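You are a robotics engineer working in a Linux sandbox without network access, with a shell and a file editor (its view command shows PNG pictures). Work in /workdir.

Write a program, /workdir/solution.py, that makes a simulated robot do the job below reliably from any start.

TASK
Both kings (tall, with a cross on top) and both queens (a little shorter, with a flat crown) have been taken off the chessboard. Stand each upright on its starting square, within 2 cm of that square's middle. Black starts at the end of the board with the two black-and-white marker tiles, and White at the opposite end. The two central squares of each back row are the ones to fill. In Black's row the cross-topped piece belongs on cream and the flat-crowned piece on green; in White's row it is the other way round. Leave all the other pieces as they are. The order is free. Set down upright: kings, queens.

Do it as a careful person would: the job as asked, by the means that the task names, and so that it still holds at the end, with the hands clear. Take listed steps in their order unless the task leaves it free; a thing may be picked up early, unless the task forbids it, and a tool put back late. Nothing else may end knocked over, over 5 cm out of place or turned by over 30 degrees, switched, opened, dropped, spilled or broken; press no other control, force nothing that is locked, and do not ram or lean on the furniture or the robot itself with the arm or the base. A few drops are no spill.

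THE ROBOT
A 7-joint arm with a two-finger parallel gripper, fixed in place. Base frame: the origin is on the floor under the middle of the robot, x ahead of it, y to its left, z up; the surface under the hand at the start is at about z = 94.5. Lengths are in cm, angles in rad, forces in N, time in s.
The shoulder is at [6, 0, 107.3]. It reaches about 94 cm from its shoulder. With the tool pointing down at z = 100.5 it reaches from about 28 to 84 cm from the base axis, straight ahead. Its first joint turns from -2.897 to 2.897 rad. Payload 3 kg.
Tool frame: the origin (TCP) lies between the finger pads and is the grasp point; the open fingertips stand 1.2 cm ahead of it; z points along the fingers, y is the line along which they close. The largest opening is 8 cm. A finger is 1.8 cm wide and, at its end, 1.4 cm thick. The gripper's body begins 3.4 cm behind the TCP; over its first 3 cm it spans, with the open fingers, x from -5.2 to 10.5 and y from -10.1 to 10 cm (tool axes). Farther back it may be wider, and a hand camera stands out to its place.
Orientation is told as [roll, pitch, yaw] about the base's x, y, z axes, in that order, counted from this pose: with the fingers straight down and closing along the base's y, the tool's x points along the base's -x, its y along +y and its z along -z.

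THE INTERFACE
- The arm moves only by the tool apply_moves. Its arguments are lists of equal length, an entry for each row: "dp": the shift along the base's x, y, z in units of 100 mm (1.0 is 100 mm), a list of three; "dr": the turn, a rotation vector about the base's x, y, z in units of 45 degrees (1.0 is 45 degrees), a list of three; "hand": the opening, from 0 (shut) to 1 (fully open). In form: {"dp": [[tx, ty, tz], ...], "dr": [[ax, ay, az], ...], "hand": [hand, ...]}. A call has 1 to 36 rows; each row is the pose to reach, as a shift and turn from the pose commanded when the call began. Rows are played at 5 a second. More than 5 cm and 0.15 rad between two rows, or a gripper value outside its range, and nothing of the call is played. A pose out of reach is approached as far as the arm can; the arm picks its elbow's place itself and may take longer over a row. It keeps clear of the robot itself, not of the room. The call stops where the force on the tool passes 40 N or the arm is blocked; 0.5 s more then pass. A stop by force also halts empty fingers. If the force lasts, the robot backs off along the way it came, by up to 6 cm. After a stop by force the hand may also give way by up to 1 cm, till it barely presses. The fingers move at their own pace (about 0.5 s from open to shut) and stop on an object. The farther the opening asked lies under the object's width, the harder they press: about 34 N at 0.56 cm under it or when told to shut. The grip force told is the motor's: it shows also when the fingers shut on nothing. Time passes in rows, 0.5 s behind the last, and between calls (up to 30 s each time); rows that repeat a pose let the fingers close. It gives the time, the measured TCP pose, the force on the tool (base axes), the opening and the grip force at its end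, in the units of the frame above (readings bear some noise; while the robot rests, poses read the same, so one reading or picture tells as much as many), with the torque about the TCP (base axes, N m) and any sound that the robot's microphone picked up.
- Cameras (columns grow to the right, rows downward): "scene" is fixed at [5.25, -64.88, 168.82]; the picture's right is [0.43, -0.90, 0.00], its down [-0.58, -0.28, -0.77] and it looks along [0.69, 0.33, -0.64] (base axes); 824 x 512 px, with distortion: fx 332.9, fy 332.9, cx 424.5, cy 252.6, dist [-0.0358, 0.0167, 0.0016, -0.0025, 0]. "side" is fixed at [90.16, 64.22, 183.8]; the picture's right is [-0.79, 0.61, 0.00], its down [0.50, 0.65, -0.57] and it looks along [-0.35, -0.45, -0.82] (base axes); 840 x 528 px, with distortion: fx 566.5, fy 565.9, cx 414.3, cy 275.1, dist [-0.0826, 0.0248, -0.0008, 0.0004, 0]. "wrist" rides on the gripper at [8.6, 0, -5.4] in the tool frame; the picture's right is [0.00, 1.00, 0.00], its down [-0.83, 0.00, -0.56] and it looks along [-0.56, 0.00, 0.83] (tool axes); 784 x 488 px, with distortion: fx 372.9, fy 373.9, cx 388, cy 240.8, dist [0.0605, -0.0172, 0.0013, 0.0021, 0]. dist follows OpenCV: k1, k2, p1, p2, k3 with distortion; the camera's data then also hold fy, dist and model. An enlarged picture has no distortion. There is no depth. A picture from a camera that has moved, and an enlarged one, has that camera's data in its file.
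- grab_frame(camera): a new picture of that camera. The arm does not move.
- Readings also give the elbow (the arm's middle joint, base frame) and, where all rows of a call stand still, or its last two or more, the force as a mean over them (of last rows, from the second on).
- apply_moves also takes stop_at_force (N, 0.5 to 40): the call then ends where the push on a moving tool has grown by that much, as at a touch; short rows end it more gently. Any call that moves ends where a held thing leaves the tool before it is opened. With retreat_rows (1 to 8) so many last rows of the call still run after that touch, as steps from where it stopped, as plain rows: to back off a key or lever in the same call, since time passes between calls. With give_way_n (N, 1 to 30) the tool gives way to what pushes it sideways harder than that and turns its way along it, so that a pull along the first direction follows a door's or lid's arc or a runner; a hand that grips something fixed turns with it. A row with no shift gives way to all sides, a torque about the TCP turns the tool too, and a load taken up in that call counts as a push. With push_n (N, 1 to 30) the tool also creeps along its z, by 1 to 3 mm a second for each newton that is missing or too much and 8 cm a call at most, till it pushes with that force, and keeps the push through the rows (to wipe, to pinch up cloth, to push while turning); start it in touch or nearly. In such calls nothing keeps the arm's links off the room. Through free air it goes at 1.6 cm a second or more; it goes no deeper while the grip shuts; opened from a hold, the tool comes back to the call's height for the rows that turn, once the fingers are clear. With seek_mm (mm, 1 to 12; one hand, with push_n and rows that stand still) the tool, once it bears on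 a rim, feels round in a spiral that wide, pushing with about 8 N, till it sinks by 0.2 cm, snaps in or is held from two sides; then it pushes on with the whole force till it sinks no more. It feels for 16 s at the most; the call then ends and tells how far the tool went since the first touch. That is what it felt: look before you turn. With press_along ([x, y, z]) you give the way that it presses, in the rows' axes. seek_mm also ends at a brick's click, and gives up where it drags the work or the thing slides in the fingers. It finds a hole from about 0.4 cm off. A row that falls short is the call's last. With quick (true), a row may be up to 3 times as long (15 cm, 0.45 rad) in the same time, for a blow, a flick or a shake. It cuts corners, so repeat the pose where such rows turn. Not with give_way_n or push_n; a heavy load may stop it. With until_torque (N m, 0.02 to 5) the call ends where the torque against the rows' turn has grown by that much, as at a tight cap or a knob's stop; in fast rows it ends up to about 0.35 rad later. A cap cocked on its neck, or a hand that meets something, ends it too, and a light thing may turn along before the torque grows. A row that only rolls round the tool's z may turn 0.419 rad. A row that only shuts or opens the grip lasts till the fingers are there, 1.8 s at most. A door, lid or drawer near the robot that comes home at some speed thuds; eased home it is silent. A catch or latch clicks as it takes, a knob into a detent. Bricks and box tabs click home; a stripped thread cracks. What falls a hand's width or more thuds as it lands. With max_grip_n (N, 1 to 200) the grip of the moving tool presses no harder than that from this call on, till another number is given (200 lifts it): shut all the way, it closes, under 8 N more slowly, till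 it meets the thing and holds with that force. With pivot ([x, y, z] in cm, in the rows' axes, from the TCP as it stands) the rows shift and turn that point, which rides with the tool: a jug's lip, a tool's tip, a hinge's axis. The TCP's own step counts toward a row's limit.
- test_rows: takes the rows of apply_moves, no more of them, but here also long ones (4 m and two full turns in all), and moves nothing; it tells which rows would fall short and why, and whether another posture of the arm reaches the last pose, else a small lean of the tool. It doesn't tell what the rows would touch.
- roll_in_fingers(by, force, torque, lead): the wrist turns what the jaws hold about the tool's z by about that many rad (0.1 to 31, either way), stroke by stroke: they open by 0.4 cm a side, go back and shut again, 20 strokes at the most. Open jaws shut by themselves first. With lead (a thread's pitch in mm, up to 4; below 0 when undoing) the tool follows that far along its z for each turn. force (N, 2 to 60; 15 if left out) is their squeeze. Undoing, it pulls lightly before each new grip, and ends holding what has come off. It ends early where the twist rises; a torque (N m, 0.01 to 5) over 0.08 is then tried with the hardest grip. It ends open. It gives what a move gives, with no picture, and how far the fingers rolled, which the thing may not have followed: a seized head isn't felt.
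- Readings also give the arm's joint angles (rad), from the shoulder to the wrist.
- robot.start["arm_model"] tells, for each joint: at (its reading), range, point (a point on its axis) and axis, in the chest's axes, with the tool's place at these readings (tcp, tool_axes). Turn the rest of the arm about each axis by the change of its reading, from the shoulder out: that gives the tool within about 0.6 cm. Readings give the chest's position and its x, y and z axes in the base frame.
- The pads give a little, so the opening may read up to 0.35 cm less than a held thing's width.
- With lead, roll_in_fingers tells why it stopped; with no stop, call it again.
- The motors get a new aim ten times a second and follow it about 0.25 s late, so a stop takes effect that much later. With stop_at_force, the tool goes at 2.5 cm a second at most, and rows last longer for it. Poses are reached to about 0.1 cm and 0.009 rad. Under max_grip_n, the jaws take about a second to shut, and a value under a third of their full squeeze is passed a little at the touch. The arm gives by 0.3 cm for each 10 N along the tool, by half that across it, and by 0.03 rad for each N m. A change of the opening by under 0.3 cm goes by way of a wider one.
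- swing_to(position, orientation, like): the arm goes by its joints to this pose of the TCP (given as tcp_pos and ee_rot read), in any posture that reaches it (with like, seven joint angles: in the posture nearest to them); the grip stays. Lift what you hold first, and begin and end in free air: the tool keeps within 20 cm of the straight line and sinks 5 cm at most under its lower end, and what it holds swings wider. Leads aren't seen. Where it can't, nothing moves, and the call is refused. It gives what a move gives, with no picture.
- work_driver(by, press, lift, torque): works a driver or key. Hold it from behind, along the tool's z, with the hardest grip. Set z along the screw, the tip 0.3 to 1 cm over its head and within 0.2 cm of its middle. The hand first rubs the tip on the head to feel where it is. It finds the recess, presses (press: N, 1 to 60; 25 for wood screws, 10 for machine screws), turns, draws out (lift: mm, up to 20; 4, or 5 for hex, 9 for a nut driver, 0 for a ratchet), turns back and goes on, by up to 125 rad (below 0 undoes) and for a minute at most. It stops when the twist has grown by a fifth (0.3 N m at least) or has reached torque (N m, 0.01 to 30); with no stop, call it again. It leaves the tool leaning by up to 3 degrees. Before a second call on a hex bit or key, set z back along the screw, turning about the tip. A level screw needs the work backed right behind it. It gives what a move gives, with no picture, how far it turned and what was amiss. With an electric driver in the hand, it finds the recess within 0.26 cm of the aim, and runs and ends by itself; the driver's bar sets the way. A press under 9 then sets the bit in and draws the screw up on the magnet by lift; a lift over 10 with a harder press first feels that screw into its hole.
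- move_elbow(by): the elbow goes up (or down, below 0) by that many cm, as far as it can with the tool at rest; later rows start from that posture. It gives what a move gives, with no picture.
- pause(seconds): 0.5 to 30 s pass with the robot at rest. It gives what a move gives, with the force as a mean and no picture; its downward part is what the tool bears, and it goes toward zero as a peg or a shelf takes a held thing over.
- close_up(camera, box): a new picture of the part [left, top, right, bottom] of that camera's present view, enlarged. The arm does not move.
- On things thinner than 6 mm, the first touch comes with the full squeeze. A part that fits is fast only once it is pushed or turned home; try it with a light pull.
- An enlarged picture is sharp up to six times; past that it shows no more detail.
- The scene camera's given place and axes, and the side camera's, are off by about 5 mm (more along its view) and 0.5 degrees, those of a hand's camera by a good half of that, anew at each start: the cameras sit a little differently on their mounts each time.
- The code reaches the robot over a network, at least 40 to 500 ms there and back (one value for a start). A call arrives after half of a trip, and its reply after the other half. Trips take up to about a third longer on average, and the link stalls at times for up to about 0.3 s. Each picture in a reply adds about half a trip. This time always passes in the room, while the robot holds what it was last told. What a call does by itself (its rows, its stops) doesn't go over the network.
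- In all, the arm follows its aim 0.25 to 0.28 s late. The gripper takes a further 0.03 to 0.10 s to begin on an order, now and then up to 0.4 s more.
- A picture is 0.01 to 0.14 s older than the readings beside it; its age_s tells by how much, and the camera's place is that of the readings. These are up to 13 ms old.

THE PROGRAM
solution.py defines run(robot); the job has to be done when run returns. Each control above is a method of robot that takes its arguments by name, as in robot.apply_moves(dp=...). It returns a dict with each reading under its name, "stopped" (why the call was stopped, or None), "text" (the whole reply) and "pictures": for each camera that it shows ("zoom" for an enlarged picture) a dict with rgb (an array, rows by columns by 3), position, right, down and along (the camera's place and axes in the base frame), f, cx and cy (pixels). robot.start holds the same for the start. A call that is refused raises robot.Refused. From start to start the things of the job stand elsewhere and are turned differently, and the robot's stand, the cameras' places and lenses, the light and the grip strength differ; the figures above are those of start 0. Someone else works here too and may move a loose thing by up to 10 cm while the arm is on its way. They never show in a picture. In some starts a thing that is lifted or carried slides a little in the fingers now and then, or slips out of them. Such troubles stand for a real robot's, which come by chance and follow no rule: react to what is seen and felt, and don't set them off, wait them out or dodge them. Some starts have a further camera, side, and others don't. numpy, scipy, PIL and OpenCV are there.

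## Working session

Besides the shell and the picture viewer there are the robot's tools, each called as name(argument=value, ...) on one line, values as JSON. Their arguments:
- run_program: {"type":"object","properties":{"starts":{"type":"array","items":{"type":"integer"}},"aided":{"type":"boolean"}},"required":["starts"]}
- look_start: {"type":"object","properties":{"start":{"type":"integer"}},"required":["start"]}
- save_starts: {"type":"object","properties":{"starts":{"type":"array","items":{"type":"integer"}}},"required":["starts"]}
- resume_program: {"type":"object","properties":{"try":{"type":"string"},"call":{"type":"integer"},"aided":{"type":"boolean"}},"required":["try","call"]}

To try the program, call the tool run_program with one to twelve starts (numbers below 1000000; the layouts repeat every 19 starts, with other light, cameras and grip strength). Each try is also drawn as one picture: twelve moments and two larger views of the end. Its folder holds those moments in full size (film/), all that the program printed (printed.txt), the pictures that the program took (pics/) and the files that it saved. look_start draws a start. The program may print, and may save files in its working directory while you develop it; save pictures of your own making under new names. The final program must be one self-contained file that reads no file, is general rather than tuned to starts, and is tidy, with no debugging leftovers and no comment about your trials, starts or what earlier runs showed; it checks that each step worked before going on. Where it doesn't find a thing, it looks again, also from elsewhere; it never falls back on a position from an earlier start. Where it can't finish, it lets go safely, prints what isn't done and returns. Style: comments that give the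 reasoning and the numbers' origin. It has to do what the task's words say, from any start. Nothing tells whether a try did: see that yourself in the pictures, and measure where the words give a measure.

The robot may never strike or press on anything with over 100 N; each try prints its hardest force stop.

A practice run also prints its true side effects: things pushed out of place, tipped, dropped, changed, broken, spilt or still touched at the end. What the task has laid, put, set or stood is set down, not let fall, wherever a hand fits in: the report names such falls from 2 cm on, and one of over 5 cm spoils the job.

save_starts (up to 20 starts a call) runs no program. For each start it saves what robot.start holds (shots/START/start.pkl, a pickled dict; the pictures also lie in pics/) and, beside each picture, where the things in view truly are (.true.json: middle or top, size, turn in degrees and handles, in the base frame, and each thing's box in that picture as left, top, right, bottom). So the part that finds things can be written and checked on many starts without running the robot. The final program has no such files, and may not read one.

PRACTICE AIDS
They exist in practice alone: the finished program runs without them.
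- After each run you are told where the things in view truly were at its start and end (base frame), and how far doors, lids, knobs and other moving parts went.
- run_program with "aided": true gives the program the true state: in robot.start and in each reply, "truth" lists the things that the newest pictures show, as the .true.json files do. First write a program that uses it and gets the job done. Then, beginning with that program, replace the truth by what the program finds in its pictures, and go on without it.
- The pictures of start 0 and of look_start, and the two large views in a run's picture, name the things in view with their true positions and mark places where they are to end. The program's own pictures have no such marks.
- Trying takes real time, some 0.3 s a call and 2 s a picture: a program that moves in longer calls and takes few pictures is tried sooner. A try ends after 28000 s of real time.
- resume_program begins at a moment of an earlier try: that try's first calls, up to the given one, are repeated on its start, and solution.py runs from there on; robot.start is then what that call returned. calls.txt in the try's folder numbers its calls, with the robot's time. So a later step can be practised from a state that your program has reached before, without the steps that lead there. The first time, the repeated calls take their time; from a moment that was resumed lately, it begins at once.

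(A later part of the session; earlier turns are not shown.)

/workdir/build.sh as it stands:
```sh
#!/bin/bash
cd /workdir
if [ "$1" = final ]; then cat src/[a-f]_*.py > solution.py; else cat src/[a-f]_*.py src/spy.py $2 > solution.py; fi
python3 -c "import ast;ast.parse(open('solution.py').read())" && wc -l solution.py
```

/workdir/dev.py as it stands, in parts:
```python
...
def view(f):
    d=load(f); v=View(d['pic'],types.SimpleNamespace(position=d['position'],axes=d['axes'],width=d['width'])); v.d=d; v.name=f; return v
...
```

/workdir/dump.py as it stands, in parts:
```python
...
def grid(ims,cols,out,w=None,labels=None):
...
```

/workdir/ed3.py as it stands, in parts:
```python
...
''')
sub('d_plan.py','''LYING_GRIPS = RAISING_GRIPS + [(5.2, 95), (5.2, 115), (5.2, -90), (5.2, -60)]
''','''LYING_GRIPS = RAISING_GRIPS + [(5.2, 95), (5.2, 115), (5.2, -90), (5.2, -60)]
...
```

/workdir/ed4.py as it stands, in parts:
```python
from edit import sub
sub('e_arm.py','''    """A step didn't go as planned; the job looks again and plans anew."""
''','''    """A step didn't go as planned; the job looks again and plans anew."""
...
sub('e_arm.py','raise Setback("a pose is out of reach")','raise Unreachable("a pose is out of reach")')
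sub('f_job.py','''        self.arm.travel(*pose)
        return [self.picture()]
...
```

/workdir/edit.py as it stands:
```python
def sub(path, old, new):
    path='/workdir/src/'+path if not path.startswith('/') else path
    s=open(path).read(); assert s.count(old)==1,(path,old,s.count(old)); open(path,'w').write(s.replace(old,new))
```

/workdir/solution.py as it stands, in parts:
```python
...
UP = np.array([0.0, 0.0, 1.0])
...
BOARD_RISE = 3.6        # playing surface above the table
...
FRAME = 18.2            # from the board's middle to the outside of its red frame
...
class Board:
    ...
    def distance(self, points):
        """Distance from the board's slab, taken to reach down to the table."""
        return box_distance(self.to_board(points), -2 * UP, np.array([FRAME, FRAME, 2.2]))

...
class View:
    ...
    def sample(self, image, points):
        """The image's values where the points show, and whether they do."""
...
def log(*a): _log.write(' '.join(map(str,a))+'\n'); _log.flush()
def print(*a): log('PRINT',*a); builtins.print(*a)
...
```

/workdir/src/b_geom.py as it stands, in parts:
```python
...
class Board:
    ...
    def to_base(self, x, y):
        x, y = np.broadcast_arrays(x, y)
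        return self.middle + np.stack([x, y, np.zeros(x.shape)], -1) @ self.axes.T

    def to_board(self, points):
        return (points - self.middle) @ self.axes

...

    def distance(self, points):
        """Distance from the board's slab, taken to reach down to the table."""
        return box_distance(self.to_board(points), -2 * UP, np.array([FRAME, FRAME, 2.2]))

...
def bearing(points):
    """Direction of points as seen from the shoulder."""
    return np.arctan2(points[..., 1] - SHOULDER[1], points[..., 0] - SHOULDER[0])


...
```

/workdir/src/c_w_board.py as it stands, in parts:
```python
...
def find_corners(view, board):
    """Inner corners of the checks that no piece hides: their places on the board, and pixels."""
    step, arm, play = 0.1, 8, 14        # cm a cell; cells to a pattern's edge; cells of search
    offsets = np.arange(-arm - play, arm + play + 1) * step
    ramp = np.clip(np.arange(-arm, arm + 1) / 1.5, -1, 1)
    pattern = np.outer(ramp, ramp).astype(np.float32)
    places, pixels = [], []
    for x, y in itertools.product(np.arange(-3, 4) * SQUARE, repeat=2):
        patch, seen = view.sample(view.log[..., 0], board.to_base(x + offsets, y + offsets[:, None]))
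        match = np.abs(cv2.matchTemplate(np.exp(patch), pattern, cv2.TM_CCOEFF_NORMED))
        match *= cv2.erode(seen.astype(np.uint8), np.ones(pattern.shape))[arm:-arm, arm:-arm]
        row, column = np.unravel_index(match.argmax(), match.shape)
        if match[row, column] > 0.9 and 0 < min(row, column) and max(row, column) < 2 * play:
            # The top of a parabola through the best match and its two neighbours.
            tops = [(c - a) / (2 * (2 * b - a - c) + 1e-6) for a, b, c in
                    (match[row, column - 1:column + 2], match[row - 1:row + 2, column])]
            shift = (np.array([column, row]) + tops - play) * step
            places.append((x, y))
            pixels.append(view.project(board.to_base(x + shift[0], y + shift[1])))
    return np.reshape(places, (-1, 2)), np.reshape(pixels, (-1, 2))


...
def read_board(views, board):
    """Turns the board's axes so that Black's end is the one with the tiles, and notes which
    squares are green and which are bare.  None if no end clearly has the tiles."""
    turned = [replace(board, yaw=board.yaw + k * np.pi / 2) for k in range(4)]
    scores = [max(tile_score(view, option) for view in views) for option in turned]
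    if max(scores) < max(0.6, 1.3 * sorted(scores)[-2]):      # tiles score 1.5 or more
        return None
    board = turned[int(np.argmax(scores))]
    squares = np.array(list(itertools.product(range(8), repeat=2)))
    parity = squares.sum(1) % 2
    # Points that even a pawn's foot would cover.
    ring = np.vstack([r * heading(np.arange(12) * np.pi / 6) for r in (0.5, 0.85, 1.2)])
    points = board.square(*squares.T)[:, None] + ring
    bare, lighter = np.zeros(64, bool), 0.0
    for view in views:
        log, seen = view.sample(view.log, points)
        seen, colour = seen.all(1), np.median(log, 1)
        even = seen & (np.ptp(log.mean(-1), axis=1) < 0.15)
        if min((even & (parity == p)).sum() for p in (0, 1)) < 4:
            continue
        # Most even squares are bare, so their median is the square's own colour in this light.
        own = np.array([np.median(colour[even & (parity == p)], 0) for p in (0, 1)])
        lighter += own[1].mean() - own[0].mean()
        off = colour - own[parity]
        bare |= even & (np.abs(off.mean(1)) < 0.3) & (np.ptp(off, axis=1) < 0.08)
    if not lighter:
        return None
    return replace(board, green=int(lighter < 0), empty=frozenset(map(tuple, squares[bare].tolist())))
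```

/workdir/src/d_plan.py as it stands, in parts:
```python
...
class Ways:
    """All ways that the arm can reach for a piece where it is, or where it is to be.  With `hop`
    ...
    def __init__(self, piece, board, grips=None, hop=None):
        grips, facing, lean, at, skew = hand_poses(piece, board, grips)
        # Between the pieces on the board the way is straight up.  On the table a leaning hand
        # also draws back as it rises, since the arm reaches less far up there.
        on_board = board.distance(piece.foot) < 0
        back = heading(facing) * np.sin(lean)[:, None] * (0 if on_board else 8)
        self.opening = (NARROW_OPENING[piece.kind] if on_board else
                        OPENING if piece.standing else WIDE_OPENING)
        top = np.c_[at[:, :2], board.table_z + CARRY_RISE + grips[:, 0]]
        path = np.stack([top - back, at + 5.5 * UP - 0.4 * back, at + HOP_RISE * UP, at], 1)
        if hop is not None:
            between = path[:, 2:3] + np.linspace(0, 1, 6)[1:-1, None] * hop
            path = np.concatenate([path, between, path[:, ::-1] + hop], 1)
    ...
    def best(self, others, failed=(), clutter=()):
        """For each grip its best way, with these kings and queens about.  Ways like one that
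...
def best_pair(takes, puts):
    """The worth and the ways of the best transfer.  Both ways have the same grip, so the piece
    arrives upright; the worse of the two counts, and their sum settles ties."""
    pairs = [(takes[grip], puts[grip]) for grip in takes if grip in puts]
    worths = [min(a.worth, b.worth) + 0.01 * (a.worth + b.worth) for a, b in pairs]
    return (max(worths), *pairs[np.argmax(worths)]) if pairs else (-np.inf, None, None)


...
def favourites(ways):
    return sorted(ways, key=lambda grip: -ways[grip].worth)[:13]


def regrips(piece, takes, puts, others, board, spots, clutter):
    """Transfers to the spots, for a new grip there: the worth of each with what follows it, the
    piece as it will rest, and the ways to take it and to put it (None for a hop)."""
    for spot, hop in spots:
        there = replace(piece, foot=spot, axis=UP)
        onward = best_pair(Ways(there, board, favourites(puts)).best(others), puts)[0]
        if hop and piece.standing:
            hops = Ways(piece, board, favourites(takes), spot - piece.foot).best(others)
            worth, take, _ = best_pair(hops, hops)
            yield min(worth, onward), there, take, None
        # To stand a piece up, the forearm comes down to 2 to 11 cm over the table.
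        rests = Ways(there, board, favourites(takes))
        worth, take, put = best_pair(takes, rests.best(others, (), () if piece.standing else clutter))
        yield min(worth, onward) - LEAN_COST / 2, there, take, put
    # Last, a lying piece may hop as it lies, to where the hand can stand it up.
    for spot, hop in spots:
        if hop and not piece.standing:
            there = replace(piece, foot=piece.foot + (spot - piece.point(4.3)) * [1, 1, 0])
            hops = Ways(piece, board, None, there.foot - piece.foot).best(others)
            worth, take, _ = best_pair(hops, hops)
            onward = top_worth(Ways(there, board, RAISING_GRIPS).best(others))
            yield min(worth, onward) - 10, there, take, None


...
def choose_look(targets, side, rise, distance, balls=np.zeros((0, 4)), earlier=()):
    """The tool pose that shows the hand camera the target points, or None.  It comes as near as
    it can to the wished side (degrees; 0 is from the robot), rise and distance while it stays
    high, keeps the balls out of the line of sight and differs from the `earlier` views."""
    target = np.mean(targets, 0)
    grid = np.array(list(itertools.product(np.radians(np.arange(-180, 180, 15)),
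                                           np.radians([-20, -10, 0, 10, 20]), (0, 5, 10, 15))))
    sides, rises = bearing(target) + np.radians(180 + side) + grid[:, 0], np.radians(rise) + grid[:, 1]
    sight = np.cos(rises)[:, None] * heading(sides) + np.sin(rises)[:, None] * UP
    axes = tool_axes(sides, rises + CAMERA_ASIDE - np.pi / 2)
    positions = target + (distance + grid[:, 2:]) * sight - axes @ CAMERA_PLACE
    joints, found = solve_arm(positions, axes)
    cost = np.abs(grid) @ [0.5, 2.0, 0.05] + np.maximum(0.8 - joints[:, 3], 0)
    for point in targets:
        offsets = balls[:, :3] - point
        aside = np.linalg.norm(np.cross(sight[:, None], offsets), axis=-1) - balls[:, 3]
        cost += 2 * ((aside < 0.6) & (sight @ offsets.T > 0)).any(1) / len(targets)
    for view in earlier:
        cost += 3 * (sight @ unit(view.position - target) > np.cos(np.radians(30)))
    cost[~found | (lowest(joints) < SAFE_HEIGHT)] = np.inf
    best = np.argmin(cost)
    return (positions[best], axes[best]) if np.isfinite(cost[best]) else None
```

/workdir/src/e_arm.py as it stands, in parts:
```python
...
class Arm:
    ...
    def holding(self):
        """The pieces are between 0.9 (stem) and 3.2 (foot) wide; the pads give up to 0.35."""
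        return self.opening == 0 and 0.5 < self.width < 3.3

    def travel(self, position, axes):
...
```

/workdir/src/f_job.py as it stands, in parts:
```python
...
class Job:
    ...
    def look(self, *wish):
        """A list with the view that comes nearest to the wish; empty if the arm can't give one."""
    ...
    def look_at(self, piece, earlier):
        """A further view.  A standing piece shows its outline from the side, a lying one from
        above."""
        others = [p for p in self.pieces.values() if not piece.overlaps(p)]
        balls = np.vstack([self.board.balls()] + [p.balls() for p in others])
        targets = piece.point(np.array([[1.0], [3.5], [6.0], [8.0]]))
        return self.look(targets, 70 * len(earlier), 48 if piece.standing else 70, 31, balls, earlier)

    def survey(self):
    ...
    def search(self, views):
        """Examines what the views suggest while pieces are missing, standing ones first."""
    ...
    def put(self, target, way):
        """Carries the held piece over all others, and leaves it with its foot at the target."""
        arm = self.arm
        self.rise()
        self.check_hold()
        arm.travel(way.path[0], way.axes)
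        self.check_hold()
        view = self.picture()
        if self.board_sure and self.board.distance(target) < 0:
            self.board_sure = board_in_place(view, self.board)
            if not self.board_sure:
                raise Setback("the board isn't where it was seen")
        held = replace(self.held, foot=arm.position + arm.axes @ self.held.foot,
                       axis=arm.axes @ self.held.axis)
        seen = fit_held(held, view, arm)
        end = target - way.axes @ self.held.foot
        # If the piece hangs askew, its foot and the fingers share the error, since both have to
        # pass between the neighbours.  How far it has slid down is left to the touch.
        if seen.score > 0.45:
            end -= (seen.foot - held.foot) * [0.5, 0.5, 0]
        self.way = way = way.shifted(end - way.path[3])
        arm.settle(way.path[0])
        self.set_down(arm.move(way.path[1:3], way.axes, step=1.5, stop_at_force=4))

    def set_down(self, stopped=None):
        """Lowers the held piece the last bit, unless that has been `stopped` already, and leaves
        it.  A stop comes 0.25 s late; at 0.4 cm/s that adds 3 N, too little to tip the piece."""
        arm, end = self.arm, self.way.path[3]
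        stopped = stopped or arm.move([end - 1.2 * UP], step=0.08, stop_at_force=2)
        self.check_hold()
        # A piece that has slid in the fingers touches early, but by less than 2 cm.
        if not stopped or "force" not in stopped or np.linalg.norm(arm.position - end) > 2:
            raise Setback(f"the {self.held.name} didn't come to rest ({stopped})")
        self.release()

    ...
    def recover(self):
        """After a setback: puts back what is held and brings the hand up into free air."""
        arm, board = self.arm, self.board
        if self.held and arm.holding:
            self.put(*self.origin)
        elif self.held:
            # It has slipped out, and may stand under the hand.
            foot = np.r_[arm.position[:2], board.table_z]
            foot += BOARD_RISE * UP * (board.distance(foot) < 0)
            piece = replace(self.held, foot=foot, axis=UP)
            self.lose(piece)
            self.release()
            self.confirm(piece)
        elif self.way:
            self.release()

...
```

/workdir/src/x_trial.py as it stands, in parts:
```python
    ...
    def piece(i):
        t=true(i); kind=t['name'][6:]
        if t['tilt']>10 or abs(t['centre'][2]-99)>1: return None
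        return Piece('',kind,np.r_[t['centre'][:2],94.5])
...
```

```bash
cd /workdir && grep -E "release|put " runs/030_start3/log.txt | cut -c1-150; for r in 009_start10 009_start9 013_start20 015_start20 026_start34; do echo == $r; grep -E -B6 "left the tool" runs/$r/log.txt | grep -E "PLAN|taken|left the|MOVED" | cut -c1-170; done; cat slides.py | head -30
```

```text
  release at [0.2, -0.1, 5.4] w 3.99 F [-0.2, -0.1, -0.6] [true queen d=[-4.2, 9.0, -5.3] tilt 0]
  release at [-0.1, 0.1, -0.0] w 1.43 F [-0.9, 0.2, -0.1] [true queen d=[-0.3, 0.1, 0.0] tilt 0]
  put [true queen d=[-0.2, 0.1, -0.2] tilt 0] #90 t=183.5
  release at [-0.1, 0.1, 1.6] w 1.72 F [0.6, -1.0, 1.0] [true king d=[0.3, 0.1, -0.8] tilt 5]
  put [true king d=[0.6, 0.2, 0.3] tilt 0] #112 t=228.5
  release at [0.0, -0.0, 5.7] w 3.99 F [0.1, -0.5, 0.4] [true king d=[7.0, 2.0, -5.0] tilt 0]
  release at [0.1, 0.0, -0.1] w 1.69 F [-0.1, 0.1, -0.1] [true king d=[0.0, -0.1, 0.7] tilt 1]
  put [true king d=[0.0, -0.1, 0.2] tilt 0] #189 t=369.2
  release at [0.0, 0.0, 0.2] w 1.68 F [-0.1, 0.6, 0.4] [true king d=[-0.2, -0.0, 0.4] tilt 0]
  put [true king d=[-0.1, -0.0, 0.2] tilt 0] #209 t=409.1
  release at None w 0.0 F [-0.9, 2.3, -0.2] [true king d=[-16.2, 2.8, -11.6] tilt 0]
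  release at [-0.1, -0.0, 0.3] w 1.68 F [0.4, 0.1, -0.1] [true queen d=[0.5, -0.5, -0.1] tilt 4]
  put [true queen d=[-0.3, -0.6, -0.3] tilt 0] #257 t=523.2
  release at [0.1, -0.0, 0.0] w 1.44 F [0.3, -0.1, -0.3] [true queen d=[0.2, 0.1, -0.1] tilt 0]
  put [true queen d=[0.3, -0.1, -0.3] tilt 0] #273 t=558.8
== 009_start10
   MOVED black king [75.  -7.1 94.5] {'name': 'chess king', 'centre': [53.6, 42.8, 102.9], 'size': [3.2, 3.2, 9.7], 'yaw': -171.0, 'tilt': 0, 'foot_top_z': [98.1, 107.8]}
     ! 87 apply_moves 169.2 [78.99, -0.3, 108.07] w 0.01 ['stopped in row 5: the held thing left the tool; the commanded pose is now the measured one']
SETBACK a move ended early (stopped in row 5: the held thing left the tool; the commanded pose is now the measured one)
     ! 103 swing_to 193.2 [79.11, -0.4, 116.99] w 0.0 ['stopped: the held thing left the tool; the commanded pose is now the measured one']
SETBACK a swing ended early (the held thing left the tool; the commanded pose is now the measured one)
== 009_start9
   MOVED black queen [52.4 -6.7 94.5] {'name': 'chess queen', 'centre': [48.8, 42.7, 102.4], 'size': [3.2, 3.2, 8.6], 'yaw': -59.0, 'tilt': 0, 'foot_top_z': [98.1, 106.7]
     ! 70 swing_to 105.9 [55.73, 2.92, 116.26] w 0.0 ['stopped: the held thing left the tool; the commanded pose is now the measured one']
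SETBACK a swing ended early (the held thing left the tool; the commanded pose is now the measured one)
== 013_start20
PLAN black king 90.3 -> [69.8, -5.0, 94.5] 64.0 [6.7, 40.0] [1.1, 1.2] 1.4s #93 t=179.8
     ! 99 apply_moves 196.6 [91.85, -7.42, 114.66] w 0.0 ['stopped in row 13: the held thing left the tool; the commanded pose is now the measured one']
   MOVED 99 apply_moves 196.6 chess king [96.2, -7.2, 99.4] -> [81.8, -10.9, 95.7] tilt 95 tcp [96.26, -7.23, 101.16] [91.85, -7.42, 114.66]
PRINT Setback: a move ended early (stopped in row 13: the held thing left the tool; the commanded pose is now the measured one).
PLAN black king 81.0 -> [69.9, -4.0, 94.5] 64.0 [5.2, 75.0] [1.1, 0.3] 0.7s #139 t=273.7
     ! 145 apply_moves 286.8 [79.38, -11.46, 109.3] w 0.0 ['stopped in row 12: the held thing left the tool; the commanded pose is now the measured one']
PRINT Setback: a move ended early (stopped in row 12: the held thing left the tool; the commanded pose is now the measured one).
PLAN black king 74.7 -> [55.6, 52.7, 98.1] 72.4 [6.7, -10.0] [1.5, 0.4] 0.5s #163 t=314.4
  taken w 1.54 [true king d=[0.1, 0.1, 0.0] tilt 0] #170 t=326.9
   MOVED 171 swing_to 328.5 chess king [78.9, -11.4, 114.7] -> [66.3, 12.9, 96.6] tilt 84 tcp [78.78, -11.52, 116.54] [75.1, 23.83, 116.75]
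     ! 172 swing_to 329.2 [75.16, 23.83, 116.66] w 0.0 ['stopped: the held thing left the tool; the commanded pose is now the measured one']
   MOVED 172 swing_to 329.2 chess king [66.3, 12.9, 96.6] -> [65.3, 14.0, 95.7] tilt 95 tcp [75.1, 23.83, 116.75] [75.16, 23.83, 116.66]
PRINT Setback: a swing ended early (the held thing left the tool; the commanded pose is now the measured one).
  taken w 1.05 [true king d=[0.1, 0.1, -0.0] tilt 95] #194 t=376.2
   MOVED 195 swing_to 377.9 chess king [63.7, 11.8, 114.7] -> [63.6, 10.9, 119.0] tilt 93 tcp [63.4, 11.43, 115.23] [63.12, 10.61, 119.45]
   MOVED 196 swing_to 379.7 chess king [63.6, 10.9, 119.0] -> [65.5, 9.1, 119.3] tilt 55 tcp [63.12, 10.61, 119.45] [65.07, 8.77, 119.77]
   MOVED 197 swing_to 381.5 chess king [65.5, 9.1, 119.3] -> [77.7, 14.0, 99.3] tilt 158 tcp [65.07, 8.77, 119.77] [68.97, 4.34, 115.27]
     ! 198 swing_to 382.4 [68.94, 4.43, 115.34] w 0.01 ['stopped: the held thing left the tool; the commanded pose is now the measured one']
   MOVED 198 swing_to 382.4 chess king [77.7, 14.0, 99.3] -> [75.5, 13.9, 95.7] tilt 95 tcp [68.97, 4.34, 115.27] [68.94, 4.43, 115.34]
PRINT Setback: a swing ended early (the held thing left the tool; the commanded pose is now the measured one).
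== 015_start20
     ! 14 apply_moves 209.8 [95.0, -7.09, 106.33] w 0.0 ['heard: thud', 'stopped in row 7: the held thing left the tool; the commanded pose is now the measured one']
== 026_start34
PLAN white queen 88.6 -> [79.1, -30.0, 98.1] 79.0 [6.8, 30.0] [1.1, -0.2] 4.4s #93 t=207.9
  taken w 1.48 [true queen d=[0.0, -0.1, 0.0] tilt 0] #100 t=228.9
     ! 101 apply_moves 231.6 [89.34, -20.17, 111.72] w 0.0 ['stopped in row 10: the held thing left the tool; the commanded pose is now the measured one']
   MOVED 101 apply_moves 231.6 chess queen [91.9, -21.2, 98.8] -> [84.7, -17.5, 95.9] tilt 94 tcp [91.94, -21.17, 101.27] [89.34, -20.17, 111.72]
PRINT Setback: a move ended early (stopped in row 10: the held thing left the tool; the commanded pose is now the measured one).
  taken w 1.52 [true queen d=[0.2, -0.1, 0.0] tilt 0] #150 t=346.7
     ! 152 swing_to 352.2 [79.24, -28.88, 116.92] w 0.0 ['heard: thud', 'hardest press of base, trunk or arm so far: 46 N', 'stops so far: 1', 'stopped: the held thing le
   MOVED 152 swing_to 352.2 chess queen [69.8, 19.0, 114.5] -> [56.9, -3.8, 95.9] tilt 94 tcp [69.65, 19.12, 117.03] [79.24, -28.88, 116.92]
PRINT Setback: a swing ended early (the held thing left the tool; the commanded pose is now the measured one).
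  taken w 1.67 [true king d=[-0.1, -0.1, 0.1] tilt 0] #162 t=373.2
   MOVED 163 apply_moves 376.5 chess king [76.2, 6.2, 99.4] -> [76.7, 9.4, 111.5] tilt 22 tcp [76.26, 6.3, 101.17] [76.33, 7.7, 116.89]
     ! 164 swing_to 377.7 [76.49, 7.48, 116.89] w 0.0 ['heard: thud', 'hardest press of base, trunk or arm so far: 46 N', 'stops so far: 1', 'stopped: the held thing left
   MOVED 164 swing_to 377.7 chess king [76.7, 9.4, 111.5] -> [73.2, 18.7, 95.7] tilt 95 tcp [76.33, 7.7, 116.89] [76.49, 7.48, 116.89]
PRINT Setback: a swing ended early (the held thing left the tool; the commanded pose is now the measured one).
  taken w 1.09 [true king d=[-0.1, -0.0, 0.0] tilt 95] #797 t=1817.7
     ! 798 apply_moves 1821.1 [67.55, 15.22, 111.06] w 0.0 ['hardest press of base, trunk or arm so far: 46 N', 'stops so far: 1', 'stopped in row 14: the held thing left
PRINT Setback: a move ended early (stopped in row 14: the held thing left the tool; the commanded pose is now the measured one).
import sys,re,glob
for f in sorted(glob.glob(sys.argv[1]+'/log.txt')):
    g=None;out=[]
    for l in open(f):
        m=re.match(r'\s+(grip|held|high|hover|low|touch) \d+ ([\d.]+) .* w ([\d.]+) (\w+) .*tilt (\d+) rel \[(.*)\]',l)
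        if not m: continue
        rel=[float(x) for x in m[6].split()]
        if m[1]=='grip': g=rel; tl=int(m[5]); continue
        if max(abs(a-b) for a,b in zip(rel,g))>0.35 or abs(int(m[5])-tl)>2: out.append((m[1],m[2],m[4],'w',m[3],[round(a-b,1) for a,b in zip(rel,g)],'tilt',m[5])); g=rel; tl=int(m[5])
    print(f[5:-8],out)
```

```bash
cd /workdir && cat > ed5.py <<'EOF'
from edit import sub
sub('e_arm.py','''        """The pieces are between 0.9 (stem) and 3.2 (foot) wide; the pads give up to 0.35."""
        return self.opening == 0 and 0.5 < self.width < 3.3
''','''        """The pieces are between 0.4 (a king's cross) and 3.2 (foot) wide; empty fingers read 0."""
        return self.opening == 0 and 0.15 < self.width < 3.3
''')
sub('f_job.py','''        # A piece that has slid in the fingers touches early, but by less than 2 cm.
        if not stopped or "force" not in stopped or np.linalg.norm(arm.position - end) > 2:
''','''        # A piece that has slid in the fingers touches early, by 4 if it hangs by its very top.
        # On the board, a touch more than 2 early is rather one on a neighbour.
        early = 2 if self.board.distance(end * [1, 1, 0] + self.board.table_z * UP) < 0 else 4.2
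        if not stopped or "force" not in stopped or np.linalg.norm(arm.position - end) > early:
''')
EOF
python3 ed5.py && ./build.sh final && awk 'length>100{print FILENAME": "FNR": "length}' solution.py; python3 -m pyflakes solution.py 2>&1 | head
```

```text
1413 solution.py
solution.py: 407: 101
solution.py: 496: 102
solution.py: 898: 102
solution.py: 938: 103
solution.py: 1143: 102
python3.13: No module named pyflakes
```

```bash
cd /workdir && cat > ed6.py <<'EOF'
from edit import sub
sub('b_geom.py','''    def distance(self, points):
''','''    def under(self, point):
        return np.abs(self.to_board(point)[:2]).max() < FRAME

    def distance(self, points):
''')
sub('f_job.py','self.board.distance(end * [1, 1, 0] + self.board.table_z * UP) < 0','self.board.under(end)')
sub('f_job.py','self.board.distance(target) < 0','self.board.under(target)')
sub('f_job.py','''            foot = np.r_[arm.position[:2], board.table_z]
            foot += BOARD_RISE * UP * (board.distance(foot) < 0)
''','''            foot = np.r_[arm.position[:2], board.table_z + BOARD_RISE * board.under(arm.position)]
''')
sub('d_plan.py','on_board = board.distance(piece.foot) < 0','on_board = board.under(piece.foot)')
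sub('c_w_board.py','''        patch, seen = view.sample(view.log[..., 0], board.to_base(x + offsets, y + offsets[:, None]))
''','''        points = board.to_base(x + offsets, y + offsets[:, None])
        patch, seen = view.sample(view.log[..., 0], points)
''')
sub('c_w_board.py','''    return replace(board, green=int(lighter < 0), empty=frozenset(map(tuple, squares[bare].tolist())))
''','''    empty = frozenset(map(tuple, squares[bare].tolist()))
    return replace(board, green=int(lighter < 0), empty=empty)
''')
sub('d_plan.py','''        rests = Ways(there, board, favourites(takes))
        worth, take, put = best_pair(takes, rests.best(others, (), () if piece.standing else clutter))
''','''        low = () if piece.standing else clutter
        rests = Ways(there, board, favourites(takes)).best(others, clutter=low)
        worth, take, put = best_pair(takes, rests)
''')
sub('d_plan.py','''    sides, rises = bearing(target) + np.radians(180 + side) + grid[:, 0], np.radians(rise) + grid[:, 1]
''','''    sides = bearing(target) + np.radians(180 + side) + grid[:, 0]
    rises = np.radians(rise) + grid[:, 1]
''')
sub('f_job.py','''        return self.look(targets, 70 * len(earlier), 48 if piece.standing else 70, 31, balls, earlier)
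''','''        rise = 48 if piece.standing else 70
        return self.look(targets, 70 * len(earlier), rise, 31, balls, earlier)
''')
EOF
python3 ed6.py && ./build.sh final && awk 'length>100{print FILENAME": "FNR": "length}' solution.py
cat > unused.py <<'EOF'
import ast,re
src=open('solution.py').read(); t=ast.parse(src)
names=set()
for n in ast.walk(t):
    if isinstance(n,(ast.FunctionDef,ast.ClassDef)): names.add(n.name)
    if isinstance(n,ast.Name) and isinstance(n.ctx,ast.Store): names.add(n.id)
    if isinstance(n,ast.Attribute) and isinstance(n.ctx,ast.Store): names.add(n.attr)
    if isinstance(n,ast.arg): names.add(n.arg)
    if isinstance(n,ast.alias): names.add(n.asname or n.name)
loads={n.id for n in ast.walk(t) if isinstance(n,ast.Name) and isinstance(n.ctx,ast.Load)}|{n.attr for n in ast.walk(t) if isinstance(n,ast.Attribute) and isinstance(n.ctx,ast.Load)}
print('unused:',sorted(names-loads))
for f in ast.walk(t):
    if isinstance(f,ast.FunctionDef):
        st={n.id for n in ast.walk(f) if isinstance(n,ast.Name) and isinstance(n.ctx,ast.Store)}|{a.arg for a in f.args.args}
        ld={n.id for n in ast.walk(f) if isinstance(n,ast.Name) and isinstance(n.ctx,ast.Load)}
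        if st-ld-{'_'}: print(f.name,st-ld-{'_'})
print([l for l in src.split('\n') if re.search(r'open\(|pickle|truth|debug|trial run|TODO',l)])
EOF
python3 unused.py
```

```text
1420 solution.py
unused: ['_', '__init__', 'run']
[]
```

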